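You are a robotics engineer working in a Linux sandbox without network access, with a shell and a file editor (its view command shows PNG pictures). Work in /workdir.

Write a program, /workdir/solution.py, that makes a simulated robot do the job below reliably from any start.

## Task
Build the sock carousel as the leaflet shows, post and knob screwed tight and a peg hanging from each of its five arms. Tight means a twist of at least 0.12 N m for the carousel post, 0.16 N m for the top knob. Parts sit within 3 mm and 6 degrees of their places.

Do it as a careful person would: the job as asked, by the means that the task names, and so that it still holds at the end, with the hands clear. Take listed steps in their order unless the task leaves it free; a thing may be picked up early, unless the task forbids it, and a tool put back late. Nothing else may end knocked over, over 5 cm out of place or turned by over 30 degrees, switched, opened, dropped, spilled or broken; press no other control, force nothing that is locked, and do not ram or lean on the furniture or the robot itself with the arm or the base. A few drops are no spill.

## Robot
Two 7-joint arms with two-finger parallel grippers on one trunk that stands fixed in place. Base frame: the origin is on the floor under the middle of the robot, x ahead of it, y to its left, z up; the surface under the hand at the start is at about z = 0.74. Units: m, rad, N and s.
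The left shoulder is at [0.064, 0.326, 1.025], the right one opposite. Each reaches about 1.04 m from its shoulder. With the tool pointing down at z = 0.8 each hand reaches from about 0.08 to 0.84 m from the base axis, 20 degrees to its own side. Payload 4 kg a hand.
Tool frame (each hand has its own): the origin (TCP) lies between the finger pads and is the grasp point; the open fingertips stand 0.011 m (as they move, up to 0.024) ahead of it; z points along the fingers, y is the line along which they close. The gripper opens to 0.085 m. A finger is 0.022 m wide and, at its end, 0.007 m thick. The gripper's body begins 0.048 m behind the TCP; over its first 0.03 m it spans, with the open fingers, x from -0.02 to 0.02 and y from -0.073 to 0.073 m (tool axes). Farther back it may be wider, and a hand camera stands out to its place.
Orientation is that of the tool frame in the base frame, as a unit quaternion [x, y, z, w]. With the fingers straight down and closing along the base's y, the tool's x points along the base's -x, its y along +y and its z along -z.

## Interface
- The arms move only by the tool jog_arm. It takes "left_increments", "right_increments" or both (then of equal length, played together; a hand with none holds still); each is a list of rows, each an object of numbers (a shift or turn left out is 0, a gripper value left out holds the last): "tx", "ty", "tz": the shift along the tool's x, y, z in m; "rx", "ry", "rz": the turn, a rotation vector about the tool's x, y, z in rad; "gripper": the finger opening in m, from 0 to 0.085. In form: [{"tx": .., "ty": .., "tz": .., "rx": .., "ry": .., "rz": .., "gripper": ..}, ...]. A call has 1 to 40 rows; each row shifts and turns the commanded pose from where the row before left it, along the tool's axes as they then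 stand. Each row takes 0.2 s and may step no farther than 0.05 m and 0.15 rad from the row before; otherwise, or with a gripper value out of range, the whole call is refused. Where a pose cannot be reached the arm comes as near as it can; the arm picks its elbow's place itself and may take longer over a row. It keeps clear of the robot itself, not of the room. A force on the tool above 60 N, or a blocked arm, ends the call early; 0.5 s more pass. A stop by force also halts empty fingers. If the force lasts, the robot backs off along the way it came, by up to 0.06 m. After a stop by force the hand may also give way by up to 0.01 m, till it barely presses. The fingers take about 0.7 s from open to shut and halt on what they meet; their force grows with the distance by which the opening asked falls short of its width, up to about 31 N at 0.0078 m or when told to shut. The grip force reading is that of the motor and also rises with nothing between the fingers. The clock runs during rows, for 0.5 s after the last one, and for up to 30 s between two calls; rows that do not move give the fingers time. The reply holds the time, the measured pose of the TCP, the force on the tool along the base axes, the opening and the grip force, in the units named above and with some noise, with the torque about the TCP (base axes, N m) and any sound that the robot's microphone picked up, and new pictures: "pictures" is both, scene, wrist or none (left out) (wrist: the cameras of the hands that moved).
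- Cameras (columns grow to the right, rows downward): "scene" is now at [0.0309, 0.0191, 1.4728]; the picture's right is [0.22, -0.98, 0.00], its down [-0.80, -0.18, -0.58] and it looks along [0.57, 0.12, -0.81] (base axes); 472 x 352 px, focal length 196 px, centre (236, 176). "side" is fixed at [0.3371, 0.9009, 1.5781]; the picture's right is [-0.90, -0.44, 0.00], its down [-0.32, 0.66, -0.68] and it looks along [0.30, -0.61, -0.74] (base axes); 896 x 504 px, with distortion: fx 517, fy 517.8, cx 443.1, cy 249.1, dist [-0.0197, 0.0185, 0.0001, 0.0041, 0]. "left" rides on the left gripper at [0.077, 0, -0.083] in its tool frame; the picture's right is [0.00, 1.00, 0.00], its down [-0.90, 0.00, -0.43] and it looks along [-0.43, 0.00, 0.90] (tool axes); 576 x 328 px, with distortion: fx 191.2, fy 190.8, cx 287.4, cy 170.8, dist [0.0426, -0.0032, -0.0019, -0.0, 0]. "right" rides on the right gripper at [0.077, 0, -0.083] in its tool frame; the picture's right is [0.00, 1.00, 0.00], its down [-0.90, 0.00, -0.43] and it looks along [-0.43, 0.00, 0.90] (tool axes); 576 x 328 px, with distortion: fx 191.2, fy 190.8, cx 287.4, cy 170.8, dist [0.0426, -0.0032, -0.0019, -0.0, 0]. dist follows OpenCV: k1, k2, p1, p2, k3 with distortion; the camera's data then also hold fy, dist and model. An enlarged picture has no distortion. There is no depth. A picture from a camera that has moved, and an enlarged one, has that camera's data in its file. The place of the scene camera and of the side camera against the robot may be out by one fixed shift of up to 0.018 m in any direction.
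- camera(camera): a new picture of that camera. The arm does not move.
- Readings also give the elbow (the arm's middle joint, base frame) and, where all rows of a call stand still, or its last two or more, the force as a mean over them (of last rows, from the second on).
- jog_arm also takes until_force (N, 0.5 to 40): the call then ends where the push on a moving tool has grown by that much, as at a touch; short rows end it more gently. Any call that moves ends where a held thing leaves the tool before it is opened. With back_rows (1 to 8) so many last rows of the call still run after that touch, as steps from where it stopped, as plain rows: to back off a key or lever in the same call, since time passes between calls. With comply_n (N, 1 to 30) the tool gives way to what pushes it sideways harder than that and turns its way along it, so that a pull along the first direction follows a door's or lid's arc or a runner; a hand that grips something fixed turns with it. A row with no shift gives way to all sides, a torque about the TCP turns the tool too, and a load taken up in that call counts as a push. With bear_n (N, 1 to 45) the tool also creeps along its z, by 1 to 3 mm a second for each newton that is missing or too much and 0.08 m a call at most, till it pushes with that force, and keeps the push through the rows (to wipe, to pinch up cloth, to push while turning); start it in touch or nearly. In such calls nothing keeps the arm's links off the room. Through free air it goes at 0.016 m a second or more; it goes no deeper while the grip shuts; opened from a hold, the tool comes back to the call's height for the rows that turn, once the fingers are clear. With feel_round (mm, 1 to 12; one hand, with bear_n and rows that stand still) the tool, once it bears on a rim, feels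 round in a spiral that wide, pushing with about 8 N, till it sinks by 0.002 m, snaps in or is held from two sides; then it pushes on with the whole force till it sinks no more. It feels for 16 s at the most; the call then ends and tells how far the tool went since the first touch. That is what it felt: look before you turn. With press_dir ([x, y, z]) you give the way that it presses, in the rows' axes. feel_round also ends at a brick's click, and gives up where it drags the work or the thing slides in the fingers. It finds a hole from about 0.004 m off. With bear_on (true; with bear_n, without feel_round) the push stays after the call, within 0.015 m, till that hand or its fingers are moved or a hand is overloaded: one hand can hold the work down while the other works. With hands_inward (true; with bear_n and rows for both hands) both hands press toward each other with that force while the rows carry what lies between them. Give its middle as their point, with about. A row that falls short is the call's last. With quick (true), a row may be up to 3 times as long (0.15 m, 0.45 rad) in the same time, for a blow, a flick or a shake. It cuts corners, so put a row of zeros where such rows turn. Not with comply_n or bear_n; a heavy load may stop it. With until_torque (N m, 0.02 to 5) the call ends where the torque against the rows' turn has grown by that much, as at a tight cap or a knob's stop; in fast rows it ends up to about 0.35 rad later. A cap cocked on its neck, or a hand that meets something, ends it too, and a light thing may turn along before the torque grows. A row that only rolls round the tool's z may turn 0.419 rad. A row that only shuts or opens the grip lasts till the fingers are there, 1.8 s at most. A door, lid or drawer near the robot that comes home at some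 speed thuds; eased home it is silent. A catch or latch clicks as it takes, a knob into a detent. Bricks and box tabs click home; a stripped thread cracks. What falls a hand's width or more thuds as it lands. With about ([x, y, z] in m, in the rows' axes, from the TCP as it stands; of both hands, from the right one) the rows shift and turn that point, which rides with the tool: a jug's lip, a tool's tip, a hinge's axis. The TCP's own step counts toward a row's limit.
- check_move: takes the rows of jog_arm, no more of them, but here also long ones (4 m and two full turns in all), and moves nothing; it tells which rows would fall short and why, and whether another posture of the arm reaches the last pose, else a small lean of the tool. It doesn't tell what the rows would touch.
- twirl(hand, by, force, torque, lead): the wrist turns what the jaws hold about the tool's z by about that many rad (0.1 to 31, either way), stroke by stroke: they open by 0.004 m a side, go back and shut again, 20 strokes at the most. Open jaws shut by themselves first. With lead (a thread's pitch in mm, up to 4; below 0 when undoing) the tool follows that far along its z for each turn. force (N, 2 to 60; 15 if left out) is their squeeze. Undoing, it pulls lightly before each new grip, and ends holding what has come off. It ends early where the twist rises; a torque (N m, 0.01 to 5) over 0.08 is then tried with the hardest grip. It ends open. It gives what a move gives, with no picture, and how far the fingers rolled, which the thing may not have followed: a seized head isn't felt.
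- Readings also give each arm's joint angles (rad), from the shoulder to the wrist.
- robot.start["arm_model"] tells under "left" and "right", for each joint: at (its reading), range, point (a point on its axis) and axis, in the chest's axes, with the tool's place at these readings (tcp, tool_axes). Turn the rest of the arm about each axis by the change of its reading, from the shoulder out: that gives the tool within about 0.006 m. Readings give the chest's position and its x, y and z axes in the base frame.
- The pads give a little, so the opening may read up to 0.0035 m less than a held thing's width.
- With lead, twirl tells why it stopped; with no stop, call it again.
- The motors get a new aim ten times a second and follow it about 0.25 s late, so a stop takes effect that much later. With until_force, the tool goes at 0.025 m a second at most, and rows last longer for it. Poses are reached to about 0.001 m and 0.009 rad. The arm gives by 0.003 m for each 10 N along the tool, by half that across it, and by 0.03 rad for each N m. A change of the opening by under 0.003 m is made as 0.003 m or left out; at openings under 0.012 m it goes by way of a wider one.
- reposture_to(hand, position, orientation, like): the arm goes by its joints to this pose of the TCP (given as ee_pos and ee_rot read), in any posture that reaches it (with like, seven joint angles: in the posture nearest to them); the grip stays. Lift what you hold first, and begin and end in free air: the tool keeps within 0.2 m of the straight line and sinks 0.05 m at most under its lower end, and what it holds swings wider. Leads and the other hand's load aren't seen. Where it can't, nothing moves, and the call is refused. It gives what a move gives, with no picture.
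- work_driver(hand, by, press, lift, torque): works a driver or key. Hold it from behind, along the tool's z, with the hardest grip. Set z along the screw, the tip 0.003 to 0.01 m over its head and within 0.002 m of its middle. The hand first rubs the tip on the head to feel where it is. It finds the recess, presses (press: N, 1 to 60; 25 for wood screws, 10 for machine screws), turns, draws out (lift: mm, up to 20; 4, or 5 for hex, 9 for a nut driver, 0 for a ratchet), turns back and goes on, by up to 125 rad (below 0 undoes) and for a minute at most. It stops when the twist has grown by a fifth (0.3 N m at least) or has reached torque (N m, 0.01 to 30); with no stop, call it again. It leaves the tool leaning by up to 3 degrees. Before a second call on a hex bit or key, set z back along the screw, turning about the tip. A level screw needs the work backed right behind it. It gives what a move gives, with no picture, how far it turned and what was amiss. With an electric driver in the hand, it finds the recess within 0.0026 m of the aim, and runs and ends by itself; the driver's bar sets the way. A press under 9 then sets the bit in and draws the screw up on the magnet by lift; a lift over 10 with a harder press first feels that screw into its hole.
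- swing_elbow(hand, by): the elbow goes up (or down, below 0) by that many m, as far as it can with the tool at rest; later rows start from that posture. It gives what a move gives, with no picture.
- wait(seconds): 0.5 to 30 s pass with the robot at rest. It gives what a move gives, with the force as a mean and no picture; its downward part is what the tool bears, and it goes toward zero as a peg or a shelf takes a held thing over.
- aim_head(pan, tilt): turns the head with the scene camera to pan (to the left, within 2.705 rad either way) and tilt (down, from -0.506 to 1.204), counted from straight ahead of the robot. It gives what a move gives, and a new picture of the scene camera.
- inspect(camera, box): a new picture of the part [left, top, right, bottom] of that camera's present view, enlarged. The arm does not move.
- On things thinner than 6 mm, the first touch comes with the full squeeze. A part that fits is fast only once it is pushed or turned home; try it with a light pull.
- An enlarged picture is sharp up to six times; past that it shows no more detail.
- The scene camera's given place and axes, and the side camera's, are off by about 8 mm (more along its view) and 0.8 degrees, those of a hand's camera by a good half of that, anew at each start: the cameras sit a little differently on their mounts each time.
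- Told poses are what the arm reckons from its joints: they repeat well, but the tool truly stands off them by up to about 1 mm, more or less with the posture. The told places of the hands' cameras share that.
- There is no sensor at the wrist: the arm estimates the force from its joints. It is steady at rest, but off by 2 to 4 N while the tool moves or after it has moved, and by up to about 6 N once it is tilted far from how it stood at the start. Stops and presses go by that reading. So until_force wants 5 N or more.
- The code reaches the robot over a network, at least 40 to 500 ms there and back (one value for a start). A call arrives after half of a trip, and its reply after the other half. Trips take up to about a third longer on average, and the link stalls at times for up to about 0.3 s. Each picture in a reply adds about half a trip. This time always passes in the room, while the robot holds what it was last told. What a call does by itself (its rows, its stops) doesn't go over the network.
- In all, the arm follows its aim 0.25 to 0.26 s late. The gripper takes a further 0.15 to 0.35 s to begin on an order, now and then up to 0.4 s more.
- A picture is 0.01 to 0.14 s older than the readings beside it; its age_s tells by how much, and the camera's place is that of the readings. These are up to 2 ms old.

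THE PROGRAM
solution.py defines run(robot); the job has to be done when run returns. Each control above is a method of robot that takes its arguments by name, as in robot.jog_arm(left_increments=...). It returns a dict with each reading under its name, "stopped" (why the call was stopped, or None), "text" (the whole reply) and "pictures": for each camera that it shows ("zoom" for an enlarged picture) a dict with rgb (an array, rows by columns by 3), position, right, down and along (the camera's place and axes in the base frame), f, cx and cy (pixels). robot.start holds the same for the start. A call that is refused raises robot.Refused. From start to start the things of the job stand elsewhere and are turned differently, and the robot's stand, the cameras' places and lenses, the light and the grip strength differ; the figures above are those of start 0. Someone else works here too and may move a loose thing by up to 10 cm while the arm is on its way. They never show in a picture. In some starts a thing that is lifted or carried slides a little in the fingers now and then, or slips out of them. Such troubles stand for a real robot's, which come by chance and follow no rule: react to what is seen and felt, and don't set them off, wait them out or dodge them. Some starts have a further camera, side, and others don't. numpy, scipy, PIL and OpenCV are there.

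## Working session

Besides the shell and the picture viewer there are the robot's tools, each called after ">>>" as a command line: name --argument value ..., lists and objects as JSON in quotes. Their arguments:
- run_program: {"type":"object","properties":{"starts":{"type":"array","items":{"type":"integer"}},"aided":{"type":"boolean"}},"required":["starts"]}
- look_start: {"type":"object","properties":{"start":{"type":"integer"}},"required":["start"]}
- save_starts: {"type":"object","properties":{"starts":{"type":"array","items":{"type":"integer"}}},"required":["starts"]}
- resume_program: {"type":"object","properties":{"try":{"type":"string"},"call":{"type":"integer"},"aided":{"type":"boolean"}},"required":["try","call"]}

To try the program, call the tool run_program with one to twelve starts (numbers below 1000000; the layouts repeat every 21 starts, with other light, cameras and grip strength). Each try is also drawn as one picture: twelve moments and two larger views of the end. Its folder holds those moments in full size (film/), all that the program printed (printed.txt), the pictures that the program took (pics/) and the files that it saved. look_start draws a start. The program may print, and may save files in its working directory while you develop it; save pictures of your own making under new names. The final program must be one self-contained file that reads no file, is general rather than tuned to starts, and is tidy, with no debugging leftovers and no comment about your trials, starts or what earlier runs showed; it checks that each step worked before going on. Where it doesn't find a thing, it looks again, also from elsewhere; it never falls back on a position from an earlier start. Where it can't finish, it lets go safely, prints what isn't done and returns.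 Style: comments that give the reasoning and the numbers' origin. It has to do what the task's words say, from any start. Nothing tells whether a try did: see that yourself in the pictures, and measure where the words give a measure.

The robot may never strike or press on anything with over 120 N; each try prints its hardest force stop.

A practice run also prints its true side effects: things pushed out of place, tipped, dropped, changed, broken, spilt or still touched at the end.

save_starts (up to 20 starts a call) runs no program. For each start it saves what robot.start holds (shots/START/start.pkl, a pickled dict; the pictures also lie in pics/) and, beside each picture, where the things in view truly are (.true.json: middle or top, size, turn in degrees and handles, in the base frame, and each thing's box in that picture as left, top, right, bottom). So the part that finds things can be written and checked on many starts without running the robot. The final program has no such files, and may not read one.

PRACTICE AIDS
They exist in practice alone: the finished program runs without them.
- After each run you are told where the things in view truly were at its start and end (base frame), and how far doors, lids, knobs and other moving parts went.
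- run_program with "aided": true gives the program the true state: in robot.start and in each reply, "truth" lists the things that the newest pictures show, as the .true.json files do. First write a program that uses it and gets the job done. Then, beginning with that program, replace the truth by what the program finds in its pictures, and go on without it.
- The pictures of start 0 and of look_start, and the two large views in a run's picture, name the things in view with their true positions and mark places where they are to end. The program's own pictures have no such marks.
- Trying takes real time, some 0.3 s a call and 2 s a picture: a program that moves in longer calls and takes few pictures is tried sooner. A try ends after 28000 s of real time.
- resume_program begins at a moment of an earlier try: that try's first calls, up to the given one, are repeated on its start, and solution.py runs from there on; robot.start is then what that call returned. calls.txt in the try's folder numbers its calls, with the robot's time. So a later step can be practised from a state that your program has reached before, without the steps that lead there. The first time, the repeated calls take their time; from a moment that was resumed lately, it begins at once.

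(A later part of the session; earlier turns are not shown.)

```bash
cd /workdir; for f in runs/02[1-4]*/log.txt; do grep -B3 -E "TROUBLE.*(slipped|left the tool)" $f | cut -c1-170 | sed "s|^|${f:5:12} |"; done; cat ex/q7.py | head -30; cat tools.py | head -40
```

```text
023_start0/l [1301.6 #450]    repo r {} [0.7574, -0.0785, 0.8934] [ 0.09 -0.09  0.17] F [1.2, -2.2, -1.2] Tz 0.25 w 0.0264 
023_start0/l [1303.0 #451] SEEN hanging peg [0.796, -0.127, 0.776] -162.0 174
023_start0/l [1303.0 #451]    repo r {} [0.7565, -0.0761, 0.8988] [  10.46  -50.65 -123.33] F [0.5, -1.1, -0.2] Tz 0.14 w 0.0 stopped (right hand): the held thing left the tool; the c
023_start0/l [1303.0 #451] TROUBLE the right arm stopped on its way: stopped (right hand): the held thing left the tool; the commanded pose is now the measured one
023_start3/l [1507.8 #556] CHECKPOINT holding peg
023_start3/l [1511.6 #557] SEEN hanging peg [0.518, -0.271, 0.752] 153.0 86
023_start3/l [1511.6 #557]    repo l {} [0.3447, -0.2434, 1.0479] [  3.1  -4.4 -22.1] F [1.3, 3.1, -0.1] Tz -0.39 w 0.0 heard: thud | stopped (left hand): the held thing left the tool
023_start3/l [1511.6 #557] TROUBLE the left arm stopped on its way: stopped (left hand): the held thing left the tool; the commanded pose is now the measured one
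023_start6/l [1129.1 #338]    repo l {} [0.4087, -0.0355, 1.0706] [0.2 0.4 0.6] F [0.6, 1.0, -1.5] Tz -0.27 w 0.0265 
023_start6/l [1133.3 #339] SEEN hanging peg [0.493, 0.013, 0.752] -80.0 77
023_start6/l [1133.3 #339]    repo l {} [0.4503, -0.0198, 1.0604] [-117.31  -50.27   37.85] F [1.0, 0.7, -1.8] Tz -0.16 w 0.0 heard: thud | stopped (left hand): the held thing left th
023_start6/l [1133.3 #339] TROUBLE the left arm stopped on its way: stopped (left hand): the held thing left the tool; the commanded pose is now the measured one
023_start8/l [ 294.5 #99]    jog_ l {'until_force': 10} [0.8782, 0.2074, 0.7685]  F [0.3, 0.7, -2.2] Tz 0.04 w 0.0424 
023_start8/l [ 296.4 #100]    jog_ l {} [0.8783, 0.2072, 0.7685]  F [0.7, 0.8, -2.1] Tz 0.07 w 0.0199 
023_start8/l [ 297.7 #101]    jog_ l {} [0.8803, 0.2075, 0.8212]  F [-1.2, 0.0, -2.1] Tz 0.09 w 0.0 stopped in row 5 (left hand): the held thing left the tool; the commanded pose is n
023_start8/l [ 297.7 #101] TROUBLE the post has slipped
023_start8/l --
023_start8/l [ 403.6 #127]    jog_ l {} [0.8791, 0.2026, 0.7691]  F [-0.7, 0.7, -1.5] Tz 0.09 w 0.0199 
023_start8/l [ 405.8 #128] SEEN carousel post [0.887, 0.228, 0.755] 66.0 89
023_start8/l [ 405.8 #128]    jog_ l {} [0.8788, 0.2034, 0.8497]  F [1.6, 1.5, -2.3] Tz -0.14 w 0.0 heard: thud | stopped in row 8 (left hand): the held thing left the tool; the comma
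023_start8/l [ 405.8 #128] TROUBLE the post has slipped
024_start12/ [ 315.8 #95]    jog_ r {'until_force': 10} [0.3615, 0.1395, 0.8794]  F [0.2, 0.9, 1.3] Tz 0.06 w 0.0515 
024_start12/ [ 317.7 #96]    jog_ r {} [0.3607, 0.1403, 0.8791]  F [1.5, 0.7, -1.7] Tz 0.08 w 0.0297 
024_start12/ [ 319.3 #97]    jog_ r {} [0.3595, 0.14, 0.9372]  F [0.0, 0.0, -3.3] Tz -0.04 w 0.0099 stopped in row 6 (right hand): the held thing left the tool; the commanded pose is 
024_start12/ [ 319.3 #97] TROUBLE the post has slipped
024_start18/ [ 835.1 #284]    jog_ r {'until_force': 10} [0.5121, -0.2617, 0.7636]  F [0.6, -0.9, -0.2] Tz 0.24 w 0.0756 
024_start18/ [ 837.0 #285]    jog_ r {} [0.5121, -0.2618, 0.7637]  F [0.6, -0.5, -0.2] Tz 0.24 w 0.0519 
024_start18/ [ 838.5 #286]    jog_ r {} [0.5118, -0.2618, 0.8155]  F [0.3, 0.2, 0.5] Tz -0.06 w 0.0393 stopped in row 5 (right hand): the held thing left the tool; the commanded pose 
024_start18/ [ 838.5 #286] TROUBLE the disc has slipped
from ex.q6 import *
import os
def cached(run):
    f=f'{run}/w.pkl'
    s=int(run.split('start')[1]);r=R();r.start=load(s%21);j=Handler(r)
    if not os.path.exists(f):
        w=World();w.take_stock(survey(run))
        D=lambda ts:[(t.kind.name,(t.pose.p,t.pose.R),t.rest,t.score) for t in ts]
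        pickle.dump(dict(stand=D(w.stand),loose=D(w.loose),built=D(w.built),tumbled=[]),open(f,'wb'))
    j.world=j.planner.world=world_of(pickle.load(open(f,'rb')))
    for h in j.hands: h.pose=h.home;h.joints=h.chain.solve(h.home)
    return j
if __name__=='__main__':
    j=cached(sys.argv[1]);w=j.world;P=j.planner
    print(compare(w,int(sys.argv[1].split('start')[1])))
    for t in w.lying(PEG):
        print(t.rest,t.middle,np.degrees(heading(t.pose.R[:,2])),P.way_out(t))
        way=P.way_out(t)
        if way is None: continue
        points,axes,widths,costs=grasps(PEG);ahead=fingertip(widths)
        Rr=t.pose.R@axes;tilt=np.degrees(np.arccos(-Rr[:,2,2]))
        for i in np.nonzero((tilt<62)&(np.abs(Rr[:,2,1])<0.2)&(axes[:,2,2]<-0.4))[0]:
            g=lambda o:Pose(points[i]-(ahead[i]-o)*axes[i,:,2],axes[i])
            print('  tilt %.0f'%tilt[i],[P.opening_at(t,g(o),widths[i],way,0.0025) for o in OVERLAPS],[h.chain.solve(backed(t.pose@g(0.008),0.1),t.pose@g(0.008),(t.pose@g(0.008)).shifted(way[-1])) is not None for h in j.hands])
import pickle, json, numpy as np, cv2, glob, os
from PIL import Image
def load(s): return pickle.load(open(f'/workdir/shots/{s}/start.pkl','rb'))
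def truth(s):
    out=[]
    for f in sorted(glob.glob(f'/workdir/shots/{s}/pics/*.true.json')):
        for t in json.load(open(f))['things']:
            if not any(o['name']==t['name'] and o['centre']==t['centre'] for o in out): out.append(t)
    return out
def sheet(ims,out,cols=3,w=None):
    ims=[np.array(Image.open(i).convert('RGB')) if isinstance(i,str) else i for i in ims]
    if w: ims=[cv2.resize(i,(w,int(i.shape[0]*w/i.shape[1])),interpolation=cv2.INTER_AREA if w<i.shape[1] else cv2.INTER_CUBIC) for i in ims]
    H=max(i.shape[0] for i in ims);W=max(i.shape[1] for i in ims)
    rows=(len(ims)+cols-1)//cols
    S=np.zeros((rows*H,cols*W,3),np.uint8)
    for k,i in enumerate(ims): S[k//cols*H:k//cols*H+i.shape[0],k%cols*W:k%cols*W+i.shape[1]]=i
    Image.fromarray(S).save(out)
```

>>> run_program --starts '[9,12,20,15,21,22,24,25,26,27,28,29]' --aided true

```text
start 9: the program ran to its end; ended at 705 s after 253 calls; force stops 0; side effects: none; picture: runs/025_start9/film.png
truly, at the start (base frame, m): iron foot middle [0.586, 0.165, 0.761], turned 170.0 degrees; carousel hub middle [0.365, 0.273, 0.752], turned -60.0 degrees; carousel arm middle [0.773, 0.388, 0.747], turned 97.0 degrees; hanging peg middle [0.446, -0.277, 0.749], turned -41.0 degrees; carousel arm middle [0.615, 0.435, 0.747], turned 6.0 degrees; hanging peg middle [0.462, -0.153, 0.749], turned -126.0 degrees; carousel arm middle [0.746, 0.064, 0.747], turned 91.0 degrees; hanging peg middle [0.854, -0.015, 0.749], turned 128.0 degrees; carousel arm middle [0.671, 0.336, 0.759], turned 94.0 degrees; hanging peg middle [0.482, -0.071, 0.749], turned -103.0 degrees; carousel arm middle [0.712, 0.339, 0.759], turned 94.0 degrees; hanging peg middle [0.798, -0.126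, 0.749], turned 109.0 degrees; locking disc middle [0.422, 0.05, 0.745], turned 85.0 degrees; carousel post middle [0.705, -0.302, 0.755], turned 34.0 degrees; top knob middle [0.771, 0.25, 0.752], turned -155.0 degrees; arm rest middle [0.631, 0.321, 0.751], turned -86.0 degrees
truly, at the end (base frame, m): iron foot middle [0.586, 0.165, 0.761], turned 170.0 degrees; carousel hub middle [0.586, 0.164, 0.906], turned 49.0 degrees; carousel arm middle [0.773, 0.388, 0.747], turned 97.0 degrees; hanging peg middle [0.446, -0.277, 0.749], turned -41.0 degrees; carousel arm middle [0.359, -0.06, 0.799], turned 30.0 degrees; hanging peg middle [0.462, -0.153, 0.749], turned -126.0 degrees; carousel arm middle [0.737, 0.274, 0.755], turned 172.0 degrees; hanging peg middle [0.854, -0.015, 0.749], turned 128.0 degrees; carousel arm middle [0.581, 0.095, 0.913], turned -95.0 degrees; hanging peg middle [0.482, -0.071, 0.749], turned -103.0 degrees; carousel arm middle [0.55, 0.224, 0.913], turned 121.0 degrees; hanging peg middle [0.798, -0.126, 0.749], turned 109.0 degrees; locking disc middle [0.422, 0.05, 0.745], turned 85.0 degrees; carousel post middle [0.586, 0.165, 0.86], turned -63.0 degrees; top knob middle [0.6, -0.06, 0.752], turned 114.0 degrees; peg rack middle [0.65, -0.205, 0.771], turned -90.0 degrees
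Giving up.
Not mounted: arm, arm, arm, disc, knob, peg, peg, peg, peg, peg.

start 12: the program ran to its end; ended at 2562 s after 763 calls; force stops 0; side effects: none; picture: runs/025_start12/film.png
truly, at the start (base frame, m): iron foot middle [0.562, 0.068, 0.761], turned -94.0 degrees; carousel hub middle [0.385, 0.035, 0.752], turned 167.0 degrees; carousel arm middle [0.28, 0.261, 0.747], turned 136.0 degrees; hanging peg middle [0.78, -0.084, 0.749], turned 68.0 degrees; carousel arm middle [0.623, 0.39, 0.759], turned 64.0 degrees; hanging peg middle [0.333, -0.18, 0.749], turned 153.0 degrees; carousel arm middle [0.433, 0.274, 0.747], turned 124.0 degrees; hanging peg middle [0.54, -0.087, 0.749], turned 22.0 degrees; carousel arm middle [0.697, 0.354, 0.759], turned 64.0 degrees; hanging peg middle [0.624, -0.29, 0.749], turned 160.0 degrees; carousel arm middle [0.753, 0.035, 0.747], turned -90.0 degrees; hanging peg middle [0.551, -0.342, 0.749], turned -131.0 degrees; locking disc middle [0.39, -0.07, 0.745], turned 132.0 degrees; carousel post middle [0.785, -0.216, 0.755], turned -142.0 degrees; top knob middle [0.709, 0.247, 0.752], turned 163.0 degrees; peg rack middle [0.6, -0.205, 0.771], turned -90.0 degrees
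truly, at the end (base frame, m): iron foot middle [0.562, 0.068, 0.761], turned -94.0 degrees; carousel hub middle [0.562, 0.068, 0.906], turned 176.0 degrees; carousel arm middle [0.535, 0.004, 0.915], turned -113.0 degrees; hanging peg middle [0.659, 0.128, 0.909], turned 89.0 degrees; carousel arm middle [0.621, 0.105, 0.915], turned 32.0 degrees; hanging peg middle [0.652, -0.004, 0.908], turned 111.0 degrees; carousel arm middle [0.492, 0.073, 0.915], turned 176.0 degrees; hanging peg middle [0.446, 0.077, 0.908], turned -153.0 degrees; carousel arm middle [0.543, 0.135, 0.915], turned 106.0 degrees; hanging peg middle [0.517, -0.04, 0.909], turned 157.0 degrees; carousel arm middle [0.616, 0.024, 0.915], turned -39.0 degrees; hanging peg middle [0.53, 0.179, 0.909], turned 74.0 degrees; locking disc middle [0.562, 0.068, 0.935], turned -35.0 degrees; carousel post middle [0.562, 0.068, 0.86], turned 68.0 degrees; top knob middle [0.562, 0.068, 0.952], turned -118.0 degrees; arm rest middle [0.655, 0.361, 0.751], turned -116.0 degrees
The carousel is built.

start 20: the program ran to its end; ended at 2113 s after 725 calls; force stops 0; side effects: none; picture: runs/025_start20/film.png
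truly, at the start (base frame, m): iron foot middle [0.533, -0.045, 0.761], turned -23.0 degrees; carousel hub middle [0.498, 0.134, 0.752], turned 58.0 degrees; carousel arm middle [0.377, 0.124, 0.747], turned 150.0 degrees; hanging peg middle [0.647, -0.405, 0.749], turned 15.0 degrees; carousel arm middle [0.644, 0.277, 0.759], turned 68.0 degrees; hanging peg middle [0.806, -0.301, 0.749], turned 55.0 degrees; carousel arm middle [0.682, 0.261, 0.759], turned 68.0 degrees; hanging peg middle [0.495, -0.285, 0.749], turned -53.0 degrees; carousel arm middle [0.755, 0.151, 0.747], turned -175.0 degrees; hanging peg middle [0.555, -0.204, 0.749], turned 123.0 degrees; carousel arm middle [0.721, -0.05, 0.747], turned -93.0 degrees; hanging peg middle [0.746, -0.405, 0.749], turned -91.0 degrees; locking disc middle [0.792, -0.012, 0.745], turned 103.0 degrees; carousel post middle [0.461, -0.2, 0.755], turned -158.0 degrees; top knob middle [0.706, 0.085, 0.752], turned 106.0 degrees; arm rest middle [0.677, 0.25, 0.751], turned -112.0 degrees
truly, at the end (base frame, m): iron foot middle [0.47, -0.043, 0.761], turned -23.0 degrees; carousel hub middle [0.47, -0.043, 0.906], turned -30.0 degrees; carousel arm middle [0.442, 0.021, 0.915], turned 113.0 degrees; hanging peg middle [0.425, 0.061, 0.909], turned 78.0 degrees; carousel arm middle [0.4, -0.05, 0.915], turned -174.0 degrees; hanging peg middle [0.444, -0.156, 0.909], turned -129.0 degrees; carousel arm middle [0.455, -0.112, 0.915], turned -102.0 degrees; hanging peg middle [0.354, -0.054, 0.908], turned 65.0 degrees; carousel arm middle [0.522, 0.003, 0.915], turned 42.0 degrees; hanging peg middle [0.555, 0.034, 0.908], turned 64.0 degrees; carousel arm middle [0.53, -0.078, 0.915], turned -30.0 degrees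; hanging peg middle [0.57, -0.1, 0.908], turned 178.0 degrees; locking disc middle [0.47, -0.042, 0.935], turned -174.0 degrees; carousel post middle [0.47, -0.043, 0.86], turned -154.0 degrees; top knob middle [0.47, -0.043, 0.952], turned 128.0 degrees; peg rack middle [0.65, -0.305, 0.771], turned -90.0 degrees
The carousel is built.

start 15: the program ran to its end; ended at 1796 s after 586 calls; force stops 0; side effects: none; picture: runs/025_start15/film.png
truly, at the start (base frame, m): iron foot middle [0.507, -0.122, 0.761], turned -93.0 degrees; carousel hub middle [0.349, 0.048, 0.752], turned -105.0 degrees; carousel arm middle [0.68, -0.168, 0.747], turned -128.0 degrees; hanging peg middle [0.808, -0.236, 0.749], turned -45.0 degrees; carousel arm middle [0.437, 0.123, 0.747], turned -83.0 degrees; hanging peg middle [0.376, -0.384, 0.749], turned 57.0 degrees; carousel arm middle [0.563, 0.267, 0.747], turned -38.0 degrees; hanging peg middle [0.576, -0.501, 0.749], turned 40.0 degrees; carousel arm middle [0.627, 0.041, 0.747], turned -160.0 degrees; hanging peg middle [0.562, -0.303, 0.749], turned -166.0 degrees; carousel arm middle [0.69, 0.155, 0.759], turned 89.0 degrees; hanging peg middle [0.768, -0.416, 0.749], turned -2.0 degrees; locking disc middle [0.674, -0.054, 0.745], turned -112.0 degrees; carousel post middle [0.315, -0.236, 0.755], turned 16.0 degrees; top knob middle [0.734, 0.046, 0.752], turned -66.0 degrees; arm rest middle [0.608, 0.144, 0.751], turned -91.0 degrees
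truly, at the end (base frame, m): iron foot middle [0.507, -0.121, 0.761], turned -93.0 degrees; carousel hub middle [0.507, -0.12, 0.906], turned 84.0 degrees; carousel arm middle [0.515, -0.051, 0.915], turned 84.0 degrees; hanging peg middle [0.404, -0.077, 0.908], turned 66.0 degrees; carousel arm middle [0.542, -0.181, 0.915], turned -60.0 degrees; hanging peg middle [0.521, -0.006, 0.908], turned 83.0 degrees; carousel arm middle [0.46, -0.172, 0.915], turned -132.0 degrees; hanging peg middle [0.62, -0.096, 0.908], turned -166.0 degrees; carousel arm middle [0.576, -0.106, 0.915], turned 12.0 degrees; hanging peg middle [0.429, -0.205, 0.908], turned 45.0 degrees; carousel arm middle [0.444, -0.093, 0.915], turned 157.0 degrees; hanging peg middle [0.563, -0.22, 0.909], turned -109.0 degrees; locking disc middle [0.508, -0.121, 0.935], turned -30.0 degrees; carousel post middle [0.507, -0.121, 0.86], turned -55.0 degrees; top knob middle [0.507, -0.121, 0.952], turned -71.0 degrees; peg rack middle [0.6, -0.406, 0.771], turned -90.0 degrees
The carousel is built.

start 21: the program ran to its end; ended at 1595 s after 507 calls; force stops 0; side effects: none; picture: runs/025_start21/film.png
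truly, at the start (base frame, m): iron foot middle [0.731, 0.127, 0.761], turned 175.0 degrees; carousel hub middle [0.514, 0.289, 0.752], turned 153.0 degrees; carousel arm middle [0.54, 0.028, 0.747], turned -69.0 degrees; hanging peg middle [0.606, -0.047, 0.749], turned 0.0 degrees; carousel arm middle [0.579, 0.443, 0.759], turned 78.0 degrees; hanging peg middle [0.623, -0.286, 0.749], turned -151.0 degrees; carousel arm middle [0.346, 0.133, 0.747], turned -97.0 degrees; hanging peg middle [0.417, -0.207, 0.749], turned -158.0 degrees; carousel arm middle [0.438, 0.526, 0.747], turned 79.0 degrees; hanging peg middle [0.801, -0.059, 0.749], turned -50.0 degrees; carousel arm middle [0.482, 0.181, 0.747], turned 174.0 degrees; hanging peg middle [0.431, 0.01, 0.749], turned -117.0 degrees; locking disc middle [0.43, -0.109, 0.745], turned -2.0 degrees; carousel post middle [0.759, -0.229, 0.755], turned 18.0 degrees; top knob middle [0.317, 0.343, 0.752], turned 46.0 degrees; peg rack middle [0.6, -0.155, 0.771], turned -90.0 degrees
truly, at the end (base frame, m): iron foot middle [0.683, 0.141, 0.761], turned 178.0 degrees; carousel hub middle [0.683, 0.141, 0.906], turned 144.0 degrees; carousel arm middle [0.627, 0.1, 0.913], turned -144.0 degrees; hanging peg middle [0.606, -0.047, 0.749], turned 0.0 degrees; carousel arm middle [0.627, 0.182, 0.913], turned 144.0 degrees; hanging peg middle [0.623, -0.286, 0.749], turned -151.0 degrees; carousel arm middle [0.46, 0.051, 0.755], turned 161.0 degrees; hanging peg middle [0.417, -0.207, 0.749], turned -158.0 degrees; carousel arm middle [0.704, 0.208, 0.913], turned 72.0 degrees; hanging peg middle [0.801, -0.059, 0.749], turned -50.0 degrees; carousel arm middle [0.706, 0.075, 0.913], turned -72.0 degrees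; hanging peg middle [0.431, 0.01, 0.749], turned -117.0 degrees; locking disc middle [0.43, -0.109, 0.745], turned -2.0 degrees; carousel post middle [0.683, 0.141, 0.86], turned 97.0 degrees; top knob middle [0.317, 0.343, 0.752], turned 46.0 degrees; holder block middle [0.67, -0.04, 0.751], turned -90.0 degrees
Giving up.
Not mounted: arm, disc, knob, peg, peg, peg, peg, peg.

start 22: the program ran to its end; ended at 3128 s after 1037 calls; force stops 0; side effects: none; picture: runs/025_start22/film.png
truly, at the start (base frame, m): iron foot middle [0.608, 0.046, 0.761], turned -91.0 degrees; carousel hub middle [0.661, 0.234, 0.752], turned 50.0 degrees; carousel arm middle [0.72, 0.019, 0.757], turned -92.0 degrees; hanging peg middle [0.372, -0.157, 0.749], turned 19.0 degrees; carousel arm middle [0.481, 0.468, 0.747], turned 144.0 degrees; hanging peg middle [0.496, -0.196, 0.749], turned -2.0 degrees; carousel arm middle [0.477, 0.209, 0.747], turned -167.0 degrees; hanging peg middle [0.591, -0.267, 0.749], turned -17.0 degrees; carousel arm middle [0.78, 0.276, 0.747], turned 93.0 degrees; hanging peg middle [0.746, -0.298, 0.749], turned -70.0 degrees; carousel arm middle [0.823, 0.061, 0.747], turned -160.0 degrees; hanging peg middle [0.388, 0.011, 0.749], turned 148.0 degrees; locking disc middle [0.569, -0.085, 0.745], turned 14.0 degrees; carousel post middle [0.785, -0.018, 0.755], turned -108.0 degrees; top knob middle [0.758, 0.145, 0.752], turned 4.0 degrees; peg rack middle [0.65, -0.205, 0.771], turned -90.0 degrees
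truly, at the end (base frame, m): iron foot middle [0.608, 0.046, 0.761], turned -91.0 degrees; carousel hub middle [0.448, 0.097, 0.753], turned 106.0 degrees; carousel arm middle [0.428, 0.164, 0.76], turned 106.0 degrees; hanging peg middle [0.372, -0.157, 0.749], turned 19.0 degrees; carousel arm middle [0.667, -0.154, 0.755], turned 145.0 degrees; hanging peg middle [0.496, -0.196, 0.749], turned -2.0 degrees; carousel arm middle [0.424, 0.031, 0.76], turned -110.0 degrees; hanging peg middle [0.591, -0.267, 0.749], turned -17.0 degrees; carousel arm middle [0.377, 0.099, 0.76], turned 178.0 degrees; hanging peg middle [0.746, -0.298, 0.749], turned -70.0 degrees; carousel arm middle [0.518, 0.233, 0.755], turned 39.0 degrees; hanging peg middle [0.388, 0.01, 0.749], turned 151.0 degrees; locking disc middle [0.441, -0.081, 0.745], turned -165.0 degrees; carousel post middle [0.608, 0.046, 0.86], turned -151.0 degrees; top knob middle [0.36, 0.28, 0.752], turned -176.0 degrees; arm rest middle [0.64, 0.333, 0.751], turned -90.0 degrees
Giving up.
Not mounted: arm, arm, disc, knob, peg, peg, peg, peg, peg.

start 24: the program ran to its end; ended at 900 s after 268 calls; force stops 0; side effects: none; picture: runs/025_start24/film.png
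truly, at the start (base frame, m): iron foot middle [0.509, 0.063, 0.761], turned -173.0 degrees; carousel hub middle [0.345, 0.248, 0.752], turned 116.0 degrees; carousel arm middle [0.514, 0.384, 0.759], turned 85.0 degrees; hanging peg middle [0.873, -0.084, 0.749], turned 161.0 degrees; carousel arm middle [0.555, 0.38, 0.759], turned 85.0 degrees; hanging peg middle [0.36, -0.073, 0.749], turned -120.0 degrees; carousel arm middle [0.399, 0.403, 0.747], turned -137.0 degrees; hanging peg middle [0.49, -0.273, 0.749], turned 27.0 degrees; carousel arm middle [0.637, 0.373, 0.759], turned 85.0 degrees; hanging peg middle [0.463, -0.115, 0.749], turned -82.0 degrees; carousel arm middle [0.781, 0.007, 0.747], turned -71.0 degrees; hanging peg middle [0.804, -0.094, 0.749], turned -89.0 degrees; locking disc middle [0.701, -0.315, 0.745], turned -115.0 degrees; carousel post middle [0.701, 0.122, 0.755], turned -100.0 degrees; top knob middle [0.635, 0.257, 0.752], turned 7.0 degrees; peg rack middle [0.6, -0.205, 0.771], turned -90.0 degrees
truly, at the end (base frame, m): iron foot middle [0.509, 0.063, 0.761], turned -173.0 degrees; carousel hub middle [0.509, 0.062, 0.906], turned 162.0 degrees; carousel arm middle [0.591, 0.367, 0.755], turned 180.0 degrees; hanging peg middle [0.873, -0.084, 0.749], turned 161.0 degrees; carousel arm middle [0.509, 0.132, 0.913], turned 90.0 degrees; hanging peg middle [0.36, -0.073, 0.749], turned -120.0 degrees; carousel arm middle [0.467, 0.006, 0.913], turned -126.0 degrees; hanging peg middle [0.49, -0.273, 0.749], turned 27.0 degrees; carousel arm middle [0.442, 0.084, 0.913], turned 162.0 degrees; hanging peg middle [0.463, -0.115, 0.749], turned -82.0 degrees; carousel arm middle [0.575, 0.083, 0.913], turned 18.0 degrees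; hanging peg middle [0.804, -0.094, 0.749], turned -89.0 degrees; locking disc middle [0.701, -0.315, 0.745], turned -115.0 degrees; carousel post middle [0.509, 0.063, 0.86], turned -56.0 degrees; top knob middle [0.635, 0.257, 0.752], turned 7.0 degrees; arm rest middle [0.595, 0.365, 0.751], turned -95.0 degrees
Error stuck: no arm can be taken as it lies

start 25: the program ran to its end; ended at 2738 s after 975 calls; force stops 0; side effects: none; picture: runs/025_start25/film.png
truly, at the start (base frame, m): iron foot middle [0.66, 0.11, 0.761], turned -90.0 degrees; carousel hub middle [0.806, 0.272, 0.752], turned 67.0 degrees; carousel arm middle [0.425, 0.179, 0.747], turned -92.0 degrees; hanging peg middle [0.666, -0.278, 0.749], turned 145.0 degrees; carousel arm middle [0.793, 0.15, 0.747], turned 61.0 degrees; hanging peg middle [0.505, 0.12, 0.749], turned 61.0 degrees; carousel arm middle [0.69, 0.395, 0.759], turned 90.0 degrees; hanging peg middle [0.763, -0.272, 0.749], turned -7.0 degrees; carousel arm middle [0.635, 0.277, 0.747], turned -151.0 degrees; hanging peg middle [0.513, -0.055, 0.749], turned 117.0 degrees; carousel arm middle [0.511, 0.376, 0.747], turned 78.0 degrees; hanging peg middle [0.634, -0.069, 0.749], turned -63.0 degrees; locking disc middle [0.429, 0.029, 0.745], turned 22.0 degrees; carousel post middle [0.854, 0.119, 0.755], turned -87.0 degrees; top knob middle [0.746, 0.473, 0.752], turned -124.0 degrees; peg rack middle [0.7, -0.155, 0.771], turned -90.0 degrees
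truly, at the end (base frame, m): iron foot middle [0.66, 0.11, 0.761], turned -90.0 degrees; carousel hub middle [0.661, 0.11, 0.906], turned -5.0 degrees; carousel arm middle [0.601, 0.074, 0.915], turned -149.0 degrees; hanging peg middle [0.576, 0.19, 0.909], turned 103.0 degrees; carousel arm middle [0.676, 0.042, 0.915], turned -77.0 degrees; hanging peg middle [0.686, -0.003, 0.909], turned 105.0 degrees; carousel arm middle [0.689, 0.174, 0.915], turned 66.0 degrees; hanging peg middle [0.563, 0.049, 0.908], turned -144.0 degrees; carousel arm middle [0.73, 0.103, 0.915], turned -6.0 degrees; hanging peg middle [0.775, 0.097, 0.908], turned -61.0 degrees; carousel arm middle [0.609, 0.158, 0.915], turned 136.0 degrees; hanging peg middle [0.707, 0.217, 0.908], turned 75.0 degrees; locking disc middle [0.66, 0.111, 0.935], turned -153.0 degrees; carousel post middle [0.66, 0.11, 0.86], turned 65.0 degrees; top knob middle [0.66, 0.11, 0.952], turned -93.0 degrees; arm rest middle [0.69, 0.383, 0.751], turned -90.0 degrees
The carousel is built.

start 26: the program ran to its end; ended at 1969 s after 652 calls; force stops 0; side effects: none; picture: runs/025_start26/film.png
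truly, at the start (base frame, m): iron foot middle [0.62, 0.006, 0.761], turned -177.0 degrees; carousel hub middle [0.586, 0.164, 0.752], turned -52.0 degrees; carousel arm middle [0.56, 0.37, 0.759], turned 67.0 degrees; hanging peg middle [0.472, -0.27, 0.749], turned -146.0 degrees; carousel arm middle [0.598, 0.354, 0.759], turned 67.0 degrees; hanging peg middle [0.809, -0.182, 0.749], turned 46.0 degrees; carousel arm middle [0.479, 0.054, 0.747], turned -111.0 degrees; hanging peg middle [0.369, -0.133, 0.749], turned 156.0 degrees; carousel arm middle [0.355, 0.208, 0.747], turned -109.0 degrees; hanging peg middle [0.587, -0.346, 0.749], turned 23.0 degrees; carousel arm middle [0.789, 0.087, 0.747], turned -128.0 degrees; hanging peg middle [0.831, -0.327, 0.749], turned -94.0 degrees; locking disc middle [0.478, -0.095, 0.745], turned -13.0 degrees; carousel post middle [0.595, -0.162, 0.755], turned -55.0 degrees; top knob middle [0.67, 0.224, 0.752], turned 14.0 degrees; peg rack middle [0.65, -0.255, 0.771], turned -90.0 degrees
truly, at the end (base frame, m): iron foot middle [0.62, 0.006, 0.761], turned -177.0 degrees; carousel hub middle [0.619, 0.006, 0.906], turned -41.0 degrees; carousel arm middle [0.68, 0.042, 0.915], turned 31.0 degrees; hanging peg middle [0.569, -0.097, 0.908], turned -86.0 degrees; carousel arm middle [0.604, 0.075, 0.915], turned 103.0 degrees; hanging peg middle [0.704, -0.073, 0.909], turned -20.0 degrees; carousel arm middle [0.55, 0.01, 0.915], turned 178.0 degrees; hanging peg middle [0.595, 0.119, 0.909], turned 16.0 degrees; carousel arm middle [0.59, -0.057, 0.915], turned -116.0 degrees; hanging peg middle [0.504, 0.014, 0.908], turned 178.0 degrees; carousel arm middle [0.671, -0.041, 0.915], turned -43.0 degrees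; hanging peg middle [0.746, -0.014, 0.749], turned -30.0 degrees; locking disc middle [0.62, 0.007, 0.935], turned 40.0 degrees; carousel post middle [0.62, 0.006, 0.86], turned -55.0 degrees; top knob middle [0.62, 0.006, 0.952], turned -57.0 degrees; holder block middle [0.72, -0.14, 0.751], turned -90.0 degrees
Error stuck: no peg can be taken as it lies

start 27: the program ran to its end; ended at 366 s after 83 calls; force stops 0; side effects: none; picture: runs/025_start27/film.png
truly, at the start (base frame, m): iron foot middle [0.553, 0.145, 0.761], turned -93.0 degrees; carousel hub middle [0.345, 0.398, 0.752], turned -158.0 degrees; carousel arm middle [0.374, 0.257, 0.747], turned 61.0 degrees; hanging peg middle [0.546, -0.232, 0.749], turned -6.0 degrees; carousel arm middle [0.497, 0.309, 0.747], turned -36.0 degrees; hanging peg middle [0.44, -0.155, 0.749], turned 26.0 degrees; carousel arm middle [0.743, 0.274, 0.747], turned -61.0 degrees; hanging peg middle [0.435, -0.012, 0.749], turned -46.0 degrees; carousel arm middle [0.596, 0.312, 0.747], turned -108.0 degrees; hanging peg middle [0.702, -0.203, 0.749], turned 38.0 degrees; carousel arm middle [0.672, 0.445, 0.759], turned 90.0 degrees; hanging peg middle [0.871, 0.009, 0.749], turned -39.0 degrees; locking disc middle [0.391, 0.083, 0.745], turned 35.0 degrees; carousel post middle [0.705, 0.121, 0.755], turned -60.0 degrees; top knob middle [0.761, 0.489, 0.752], turned -19.0 degrees; peg rack middle [0.6, -0.105, 0.771], turned -90.0 degrees
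truly, at the end (base frame, m): iron foot middle [0.553, 0.145, 0.761], turned -93.0 degrees; carousel hub middle [0.345, 0.398, 0.752], turned -158.0 degrees; carousel arm middle [0.374, 0.257, 0.747], turned 61.0 degrees; hanging peg middle [0.546, -0.232, 0.749], turned -6.0 degrees; carousel arm middle [0.497, 0.309, 0.747], turned -36.0 degrees; hanging peg middle [0.44, -0.155, 0.749], turned 26.0 degrees; carousel arm middle [0.743, 0.274, 0.747], turned -61.0 degrees; hanging peg middle [0.435, -0.012, 0.749], turned -46.0 degrees; carousel arm middle [0.596, 0.312, 0.747], turned -108.0 degrees; hanging peg middle [0.702, -0.203, 0.749], turned 38.0 degrees; carousel arm middle [0.672, 0.445, 0.759], turned 90.0 degrees; hanging peg middle [0.871, 0.009, 0.749], turned -39.0 degrees; locking disc middle [0.391, 0.083, 0.745], turned 35.0 degrees; carousel post middle [0.648, -0.065, 0.755], turned -98.0 degrees; top knob middle [0.761, 0.489, 0.752], turned -19.0 degrees; peg rack middle [0.6, -0.106, 0.771], turned -91.0 degrees
Error stuck: no post can be taken as it lies

start 28: the program ran to its end; ended at 1069 s after 304 calls; force stops 0; side effects: none; picture: runs/025_start28/film.png
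truly, at the start (base frame, m): iron foot middle [0.653, -0.043, 0.761], turned -88.0 degrees; carousel hub middle [0.485, 0.031, 0.752], turned 117.0 degrees; carousel arm middle [0.464, 0.16, 0.747], turned 103.0 degrees; hanging peg middle [0.445, -0.076, 0.749], turned 10.0 degrees; carousel arm middle [0.623, 0.257, 0.759], turned 95.0 degrees; hanging peg middle [0.503, -0.303, 0.749], turned -173.0 degrees; carousel arm middle [0.663, 0.261, 0.759], turned 95.0 degrees; hanging peg middle [0.902, -0.326, 0.749], turned 6.0 degrees; carousel arm middle [0.815, 0.095, 0.747], turned -100.0 degrees; hanging peg middle [0.484, -0.19, 0.749], turned -117.0 degrees; carousel arm middle [0.579, 0.131, 0.747], turned -175.0 degrees; hanging peg middle [0.821, -0.002, 0.749], turned 1.0 degrees; locking disc middle [0.514, -0.086, 0.745], turned 52.0 degrees; carousel post middle [0.692, -0.424, 0.755], turned 162.0 degrees; top knob middle [0.75, 0.124, 0.752], turned 3.0 degrees; peg rack middle [0.7, -0.305, 0.771], turned -90.0 degrees
truly, at the end (base frame, m): iron foot middle [0.645, -0.047, 0.761], turned -87.0 degrees; carousel hub middle [0.645, -0.046, 0.906], turned 100.0 degrees; carousel arm middle [0.614, -0.109, 0.913], turned -116.0 degrees; hanging peg middle [0.445, -0.076, 0.749], turned 10.0 degrees; carousel arm middle [0.632, 0.022, 0.913], turned 100.0 degrees; hanging peg middle [0.503, -0.303, 0.749], turned -173.0 degrees; carousel arm middle [0.725, -0.006, 0.75], turned -63.0 degrees; hanging peg middle [0.902, -0.326, 0.749], turned 6.0 degrees; carousel arm middle [0.695, -0.095, 0.913], turned -44.0 degrees; hanging peg middle [0.484, -0.19, 0.749], turned -117.0 degrees; carousel arm middle [0.575, -0.036, 0.913], turned 172.0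 degrees; hanging peg middle [0.338, 0.196, 0.775], turned 30.0 degrees; locking disc middle [0.36, 0.021, 0.745], turned -97.0 degrees; carousel post middle [0.645, -0.047, 0.86], turned 97.0 degrees; top knob middle [0.75, 0.124, 0.752], turned 3.0 degrees; arm rest middle [0.665, 0.249, 0.751], turned -85.0 degrees
Error stuck: no arm can be taken as it lies

start 29: the program ran to its end; ended at 1998 s after 559 calls; force stops 0; side effects: none; picture: runs/025_start29/film.png
truly, at the start (base frame, m): iron foot middle [0.668, 0.104, 0.761], turned -85.0 degrees; carousel hub middle [0.642, 0.266, 0.752], turned 58.0 degrees; carousel arm middle [0.505, 0.167, 0.747], turned -112.0 degrees; hanging peg middle [0.606, -0.031, 0.749], turned 5.0 degrees; carousel arm middle [0.655, 0.381, 0.759], turned 99.0 degrees; hanging peg middle [0.651, -0.285, 0.749], turned 128.0 degrees; carousel arm middle [0.682, 0.477, 0.747], turned -1.0 degrees; hanging peg middle [0.537, -0.173, 0.749], turned -29.0 degrees; carousel arm middle [0.846, 0.08, 0.747], turned -104.0 degrees; hanging peg middle [0.855, -0.159, 0.749], turned -174.0 degrees; carousel arm middle [0.433, 0.306, 0.747], turned 83.0 degrees; hanging peg middle [0.676, -0.041, 0.749], turned -25.0 degrees; locking disc middle [0.433, 0.008, 0.745], turned 45.0 degrees; carousel post middle [0.87, 0.212, 0.755], turned -24.0 degrees; top knob middle [0.546, -0.005, 0.752], turned -176.0 degrees; peg rack middle [0.7, -0.155, 0.771], turned -90.0 degrees
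truly, at the end (base frame, m): iron foot middle [0.668, 0.104, 0.761], turned -85.0 degrees; carousel hub middle [0.668, 0.104, 0.906], turned 58.0 degrees; carousel arm middle [0.619, -0.003, 0.75], turned 148.0 degrees; hanging peg middle [0.439, -0.12, 0.749], turned 61.0 degrees; carousel arm middle [0.603, 0.078, 0.913], turned -158.0 degrees; hanging peg middle [0.651, -0.285, 0.749], turned 128.0 degrees; carousel arm middle [0.673, 0.034, 0.913], turned -86.0 degrees; hanging peg middle [0.537, -0.173, 0.749], turned -29.0 degrees; carousel arm middle [0.736, 0.087, 0.913], turned -14.0 degrees; hanging peg middle [0.855, -0.159, 0.749], turned -174.0 degrees; carousel arm middle [0.705, 0.163, 0.913], turned 58.0 degrees; hanging peg middle [0.421, 0.139, 0.749], turned 30.0 degrees; locking disc middle [0.433, 0.008, 0.745], turned 45.0 degrees; carousel post middle [0.668, 0.104, 0.86], turned -61.0 degrees; top knob middle [0.42, -0.213, 0.752], turned -102.0 degrees; peg rack middle [0.7, -0.155, 0.771], turned -90.0 degrees
Error stuck: no arm can be taken as it lies
```

```bash
cd /workdir; for s in 9 21 22 24 26 27 28 29; do echo "=== $s"; grep -E "FORCED|TROUBLE|NOTE [^S]" runs/025_start$s/log.txt | sed -E 's/ +/ /g' | cut -c1-130 | tail -14; done; grep -c "FORCED" runs/025*/log.txt
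```

```text
=== 9
[ 580.2 #180] FORCED DROP arm [657.58 239.18 960.63]
[ 584.0 #183] TROUBLE the arm has slipped
[ 625.3 #198] FORCED DROP arm [633.58 393.66 856.5 ]
[ 629.3 #201] TROUBLE the arm has slipped
[ 696.9 #225] TROUBLE the left arm stopped on its way: None
[ 698.2 #226] TROUBLE the left arm stopped on its way: None
[ 699.5 #227] TROUBLE the left arm stopped on its way: None
[ 700.9 #228] TROUBLE the left arm stopped on its way: None
[ 702.2 #229] TROUBLE the left arm stopped on its way: None
[ 703.5 #230] TROUBLE the left arm stopped on its way: None
[ 703.5 #230] TROUBLE too many setbacks in a row
[ 703.5 #230] NOTE Giving up.
[ 705.0 #231] TROUBLE the left arm stopped on its way: None
[ 705.0 #231] NOTE Not mounted: arm, arm, arm, disc, knob, peg, peg, peg, peg, peg.
=== 21
[1343.7 #427] TROUBLE the fingers did not get round the part
[1492.1 #464] FORCED DROP arm [448.45 147.71 881.68]
[1496.2 #467] TROUBLE the arm has slipped
[1585.5 #497] FORCED DROP arm [499.58 60.67 878.38]
[1589.9 #500] TROUBLE the arm has slipped
[1594.9 #502] TROUBLE there is no free way for the right arm
[1594.9 #502] TROUBLE there is no free way for the right arm
[1594.9 #502] TROUBLE there is no free way for the right arm
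[1594.9 #502] TROUBLE there is no free way for the right arm
[1594.9 #502] TROUBLE there is no free way for the right arm
[1594.9 #502] TROUBLE too many setbacks in a row
[1594.9 #502] NOTE Giving up.
[1594.9 #502] TROUBLE there is no free way for the right arm
[1594.9 #502] NOTE Not mounted: arm, disc, knob, peg, peg, peg, peg, peg.
=== 22
[2480.8 #806] TROUBLE the hub is not where it was
[2574.1 #831] FORCED DROP arm [424.42 164.83 826.96]
[2578.2 #834] TROUBLE the arm has slipped
[2629.0 #854] TROUBLE the arm cannot be made out in the fingers
[2721.0 #884] FORCED DROP arm [481.78 247.32 981.73]
[2725.1 #887] TROUBLE the arm has slipped
[2769.8 #903] TROUBLE the fingers did not get round the part
[2811.9 #919] TROUBLE the arm has slid too far in the fingers
[2901.4 #946] TROUBLE the hub is not where it was
[3019.5 #980] TROUBLE the hub is not where it was
[3091.2 #1006] TROUBLE the hub is not where it was
[3091.2 #1006] TROUBLE too many setbacks in a row
[3091.2 #1006] NOTE Giving up.
[3128.3 #1017] NOTE Not mounted: arm, arm, disc, knob, peg, peg, peg, peg, peg.
=== 24
[ 447.7 #107] FORCED DROP hub [344.52 247.42 831.27]
[ 452.9 #110] TROUBLE the hub has slipped
[ 776.4 #249] FORCED DROP arm [532.29 330.35 887.76]
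[ 781.5 #252] TROUBLE the arm has slipped
[ 829.6 #260] TROUBLE no arm can be taken as it lies
[ 864.9 #264] TROUBLE no arm can be taken as it lies
[ 899.1 #268] TROUBLE no arm can be taken as it lies
=== 26
[1183.5 #330] FORCED DROP peg [ 454.53 -281.53 1074.19]
[1187.8 #333] TROUBLE the peg has slipped
[1223.5 #348] FORCED DROP peg [ 571.59 -149.34 964.04]
[1227.9 #351] TROUBLE the peg has slipped
[1352.6 #401] FORCED DROP peg [ 512.04 -203.84 865.51]
[1357.0 #404] TROUBLE the peg has slipped
[1390.6 #419] FORCED DROP peg [ 508.07 -202.37 828.17]
[1395.0 #422] TROUBLE the peg has slipped
[1572.0 #529] TROUBLE the peg does not go into its seat
[1818.1 #610] FORCED DROP peg [ 808.74 -180.14 828.33]
[1822.5 #613] TROUBLE the peg has slipped
[1912.0 #642] TROUBLE no peg can be taken as it lies
[1938.8 #646] TROUBLE no peg can be taken as it lies
[1969.0 #650] TROUBLE no peg can be taken as it lies
=== 27
[ 206.9 #64] FORCED DROP post [603.99 -4.88 904.61]
[ 211.3 #67] TROUBLE the post has slipped
[ 269.2 #75] TROUBLE no post can be taken as it lies
[ 318.3 #79] TROUBLE no post can be taken as it lies
[ 365.4 #83] TROUBLE no post can be taken as it lies
=== 28
[ 237.1 #80] FORCED DROP peg [820.69 -3.74 830.26]
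[ 240.9 #83] TROUBLE the peg has slipped
[ 293.0 #99] TROUBLE the peg has slipped
[ 788.5 #240] FORCED DROP arm [713.08 -34.54 968.52]
[ 793.4 #243] TROUBLE the arm has slipped
[ 983.1 #295] TROUBLE no arm can be taken as it lies
[1022.6 #299] TROUBLE no arm can be taken as it lies
[1068.5 #304] TROUBLE no arm can be taken as it lies
=== 29
[1143.7 #355] TROUBLE the arm has slipped
[1222.2 #374] FORCED DROP arm [561.21 -87.97 960.69]
[1226.1 #377] TROUBLE the arm has slipped
[1374.0 #413] FORCED DROP knob [ 406.46 -165.25 793.2 ]
[1378.3 #416] TROUBLE the knob has slipped
[1447.2 #431] FORCED DROP arm [538.82 -34.2 858.91]
[1451.3 #434] TROUBLE the arm has slipped
[1698.5 #486] FORCED DROP arm [ 656.36 113.97 1025.64]
[1702.8 #489] TROUBLE the arm has slipped
[1821.3 #520] FORCED DROP arm [564.13 203.46 827.54]
[1825.4 #523] TROUBLE the arm has slipped
[1915.2 #550] TROUBLE no arm can be taken as it lies
[1956.4 #555] TROUBLE no arm can be taken as it lies
[1997.5 #559] TROUBLE no arm can be taken as it lies
runs/025_start12/log.txt:7
runs/025_start15/log.txt:6
runs/025_start20/log.txt:9
runs/025_start21/log.txt:5
runs/025_start22/log.txt:7
runs/025_start24/log.txt:2
runs/025_start25/log.txt:8
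runs/025_start26/log.txt:5
runs/025_start27/log.txt:1
runs/025_start28/log.txt:2
runs/025_start29/log.txt:9
runs/025_start9/log.txt:2
```

```bash
cd /workdir; ls -l --time-style=full-iso runs/025_start*/log.txt runs/025_start*/film.png | awk '{print $7,$9}' | sort | cut -c1-8,19-; ls -l --time-style=full-iso solution.py | awk '{print $7}'; grep -h "END cpu" runs/025*/log.txt; echo; grep -v "search\|fit  " runs/025_start9/log.txt | tail -32 | cut -c1-220
```

```text
00:00:00 runs/025_start12/film.png
00:00:00 runs/025_start15/film.png
00:00:00 runs/025_start20/film.png
00:00:00 runs/025_start21/film.png
00:00:00 runs/025_start22/film.png
00:00:00 runs/025_start24/film.png
00:00:00 runs/025_start25/film.png
00:00:00 runs/025_start26/film.png
00:00:00 runs/025_start27/film.png
00:00:00 runs/025_start28/film.png
00:00:00 runs/025_start29/film.png
00:00:00 runs/025_start9/film.png
10:40:46 runs/025_start27/log.txt
10:43:06 runs/025_start9/log.txt
10:47:17 runs/025_start24/log.txt
10:53:25 runs/025_start28/log.txt
11:02:27 runs/025_start21/log.txt
11:04:11 runs/025_start15/log.txt
11:10:23 runs/025_start26/log.txt
11:10:53 runs/025_start20/log.txt
11:16:46 runs/025_start29/log.txt
11:24:43 runs/025_start12/log.txt
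11:27:10 runs/025_start25/log.txt
11:28:21 runs/025_start22/log.txt
10:18:21.298432712
[2561.8 #758] END cpu 689.673860215
[1795.4 #582] END cpu 303.548583614
[2112.8 #693] END cpu 402.334446188
[1594.9 #502] END cpu 500.541543218
[3128.3 #1017] END cpu 794.4611732
[ 899.1 #268] END cpu 242.835046578
[2738.1 #967] END cpu 499.353279948
[1969.0 #650] END cpu 420.94460431
[ 365.4 #83] END cpu 261.877699557
[1068.5 #304] END cpu 365.336685463
[1997.5 #559] END cpu 1008.141832079
[ 705.0 #231] END cpu 187.806970866

[ 698.2 #226] REFUSED reposture_to {'hand': 'left', 'position': [0.323, -0.092, 0.808], 'like': [1.582, 1.225, 0.053, 1.333, 0.943, 1.533, -2.615]} it found no way there; nothing moved
[ 699.5 #227]    jog_ l {'until_force': 15} [0.333, -0.0855, 0.8036]  F [-5.3, -0.3, -1.5] Tz -0.29 w 0.022 left hand out of reach, approached as far as the arm can: row 1 (row 1: the arm would meet the robot's body; sho
[ 699.5 #227] TROUBLE the left arm stopped on its way: None
[ 699.5 #227] NOTE Setback: the left arm stopped on its way: None.
[ 699.5 #227] REFUSED reposture_to {'hand': 'left', 'position': [0.292, -0.109, 0.819], 'like': [1.607, 1.226, 0.0, 1.264, 0.936, 1.625, -2.598]} it found no way there; nothing moved
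[ 699.5 #227] REFUSED reposture_to {'hand': 'left', 'position': [0.313, -0.098, 0.811], 'like': [1.59, 1.225, 0.035, 1.31, 0.941, 1.564, -2.61]} it found no way there; nothing moved
[ 699.5 #227] REFUSED reposture_to {'hand': 'left', 'position': [0.323, -0.092, 0.808], 'like': [1.582, 1.225, 0.053, 1.333, 0.943, 1.533, -2.615]} it found no way there; nothing moved
[ 700.9 #228]    jog_ l {'until_force': 15} [0.333, -0.0855, 0.8036]  F [-5.5, -0.2, -1.5] Tz -0.3 w 0.022 left hand out of reach, approached as far as the arm can: row 1 (row 1: the arm would meet the robot's body; shor
[ 700.9 #228] TROUBLE the left arm stopped on its way: None
[ 700.9 #228] NOTE Setback: the left arm stopped on its way: None.
[ 700.9 #228] REFUSED reposture_to {'hand': 'left', 'position': [0.292, -0.109, 0.819], 'like': [1.607, 1.226, 0.0, 1.264, 0.936, 1.625, -2.598]} it found no way there; nothing moved
[ 700.9 #228] REFUSED reposture_to {'hand': 'left', 'position': [0.313, -0.098, 0.811], 'like': [1.59, 1.225, 0.035, 1.31, 0.941, 1.564, -2.61]} it found no way there; nothing moved
[ 700.9 #228] REFUSED reposture_to {'hand': 'left', 'position': [0.323, -0.092, 0.808], 'like': [1.582, 1.225, 0.053, 1.333, 0.943, 1.533, -2.615]} it found no way there; nothing moved
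[ 702.2 #229]    jog_ l {'until_force': 15} [0.333, -0.0855, 0.8036]  F [-5.3, -0.2, -1.4] Tz -0.27 w 0.022 left hand out of reach, approached as far as the arm can: row 1 (row 1: the arm would meet the robot's body; sho
[ 702.2 #229] TROUBLE the left arm stopped on its way: None
[ 702.2 #229] NOTE Setback: the left arm stopped on its way: None.
[ 702.2 #229] REFUSED reposture_to {'hand': 'left', 'position': [0.292, -0.109, 0.819], 'like': [1.607, 1.226, 0.0, 1.264, 0.936, 1.625, -2.598]} it found no way there; nothing moved
[ 702.2 #229] REFUSED reposture_to {'hand': 'left', 'position': [0.313, -0.098, 0.811], 'like': [1.59, 1.225, 0.035, 1.31, 0.941, 1.564, -2.61]} it found no way there; nothing moved
[ 702.2 #229] REFUSED reposture_to {'hand': 'left', 'position': [0.323, -0.092, 0.808], 'like': [1.582, 1.225, 0.053, 1.333, 0.943, 1.533, -2.615]} it found no way there; nothing moved
[ 703.5 #230]    jog_ l {'until_force': 15} [0.333, -0.0855, 0.8036]  F [-5.6, -0.5, -1.6] Tz -0.29 w 0.022 left hand out of reach, approached as far as the arm can: row 1 (row 1: the arm would meet the robot's body; sho
[ 703.5 #230] TROUBLE the left arm stopped on its way: None
[ 703.5 #230] NOTE Setback: the left arm stopped on its way: None.
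[ 703.5 #230] TROUBLE too many setbacks in a row
[ 703.5 #230] NOTE Giving up.
[ 703.5 #230] REFUSED reposture_to {'hand': 'left', 'position': [0.292, -0.109, 0.819], 'like': [1.607, 1.226, 0.0, 1.264, 0.936, 1.625, -2.598]} it found no way there; nothing moved
[ 703.5 #230] REFUSED reposture_to {'hand': 'left', 'position': [0.313, -0.098, 0.811], 'like': [1.59, 1.225, 0.035, 1.31, 0.941, 1.564, -2.61]} it found no way there; nothing moved
[ 703.5 #230] REFUSED reposture_to {'hand': 'left', 'position': [0.323, -0.092, 0.808], 'like': [1.582, 1.225, 0.053, 1.333, 0.943, 1.533, -2.615]} it found no way there; nothing moved
[ 705.0 #231]    jog_ l {'until_force': 15} [0.333, -0.0855, 0.8036]  F [-5.6, -0.4, -1.4] Tz -0.27 w 0.022 left hand out of reach, approached as far as the arm can: row 1 (row 1: the arm would meet the robot's body; sho
[ 705.0 #231] TROUBLE the left arm stopped on its way: None
[ 705.0 #231] NOTE Setback: the left arm stopped on its way: None.
[ 705.0 #231] NOTE Not mounted: arm, arm, arm, disc, knob, peg, peg, peg, peg, peg.
[ 705.0 #231] END cpu 187.806970866
```

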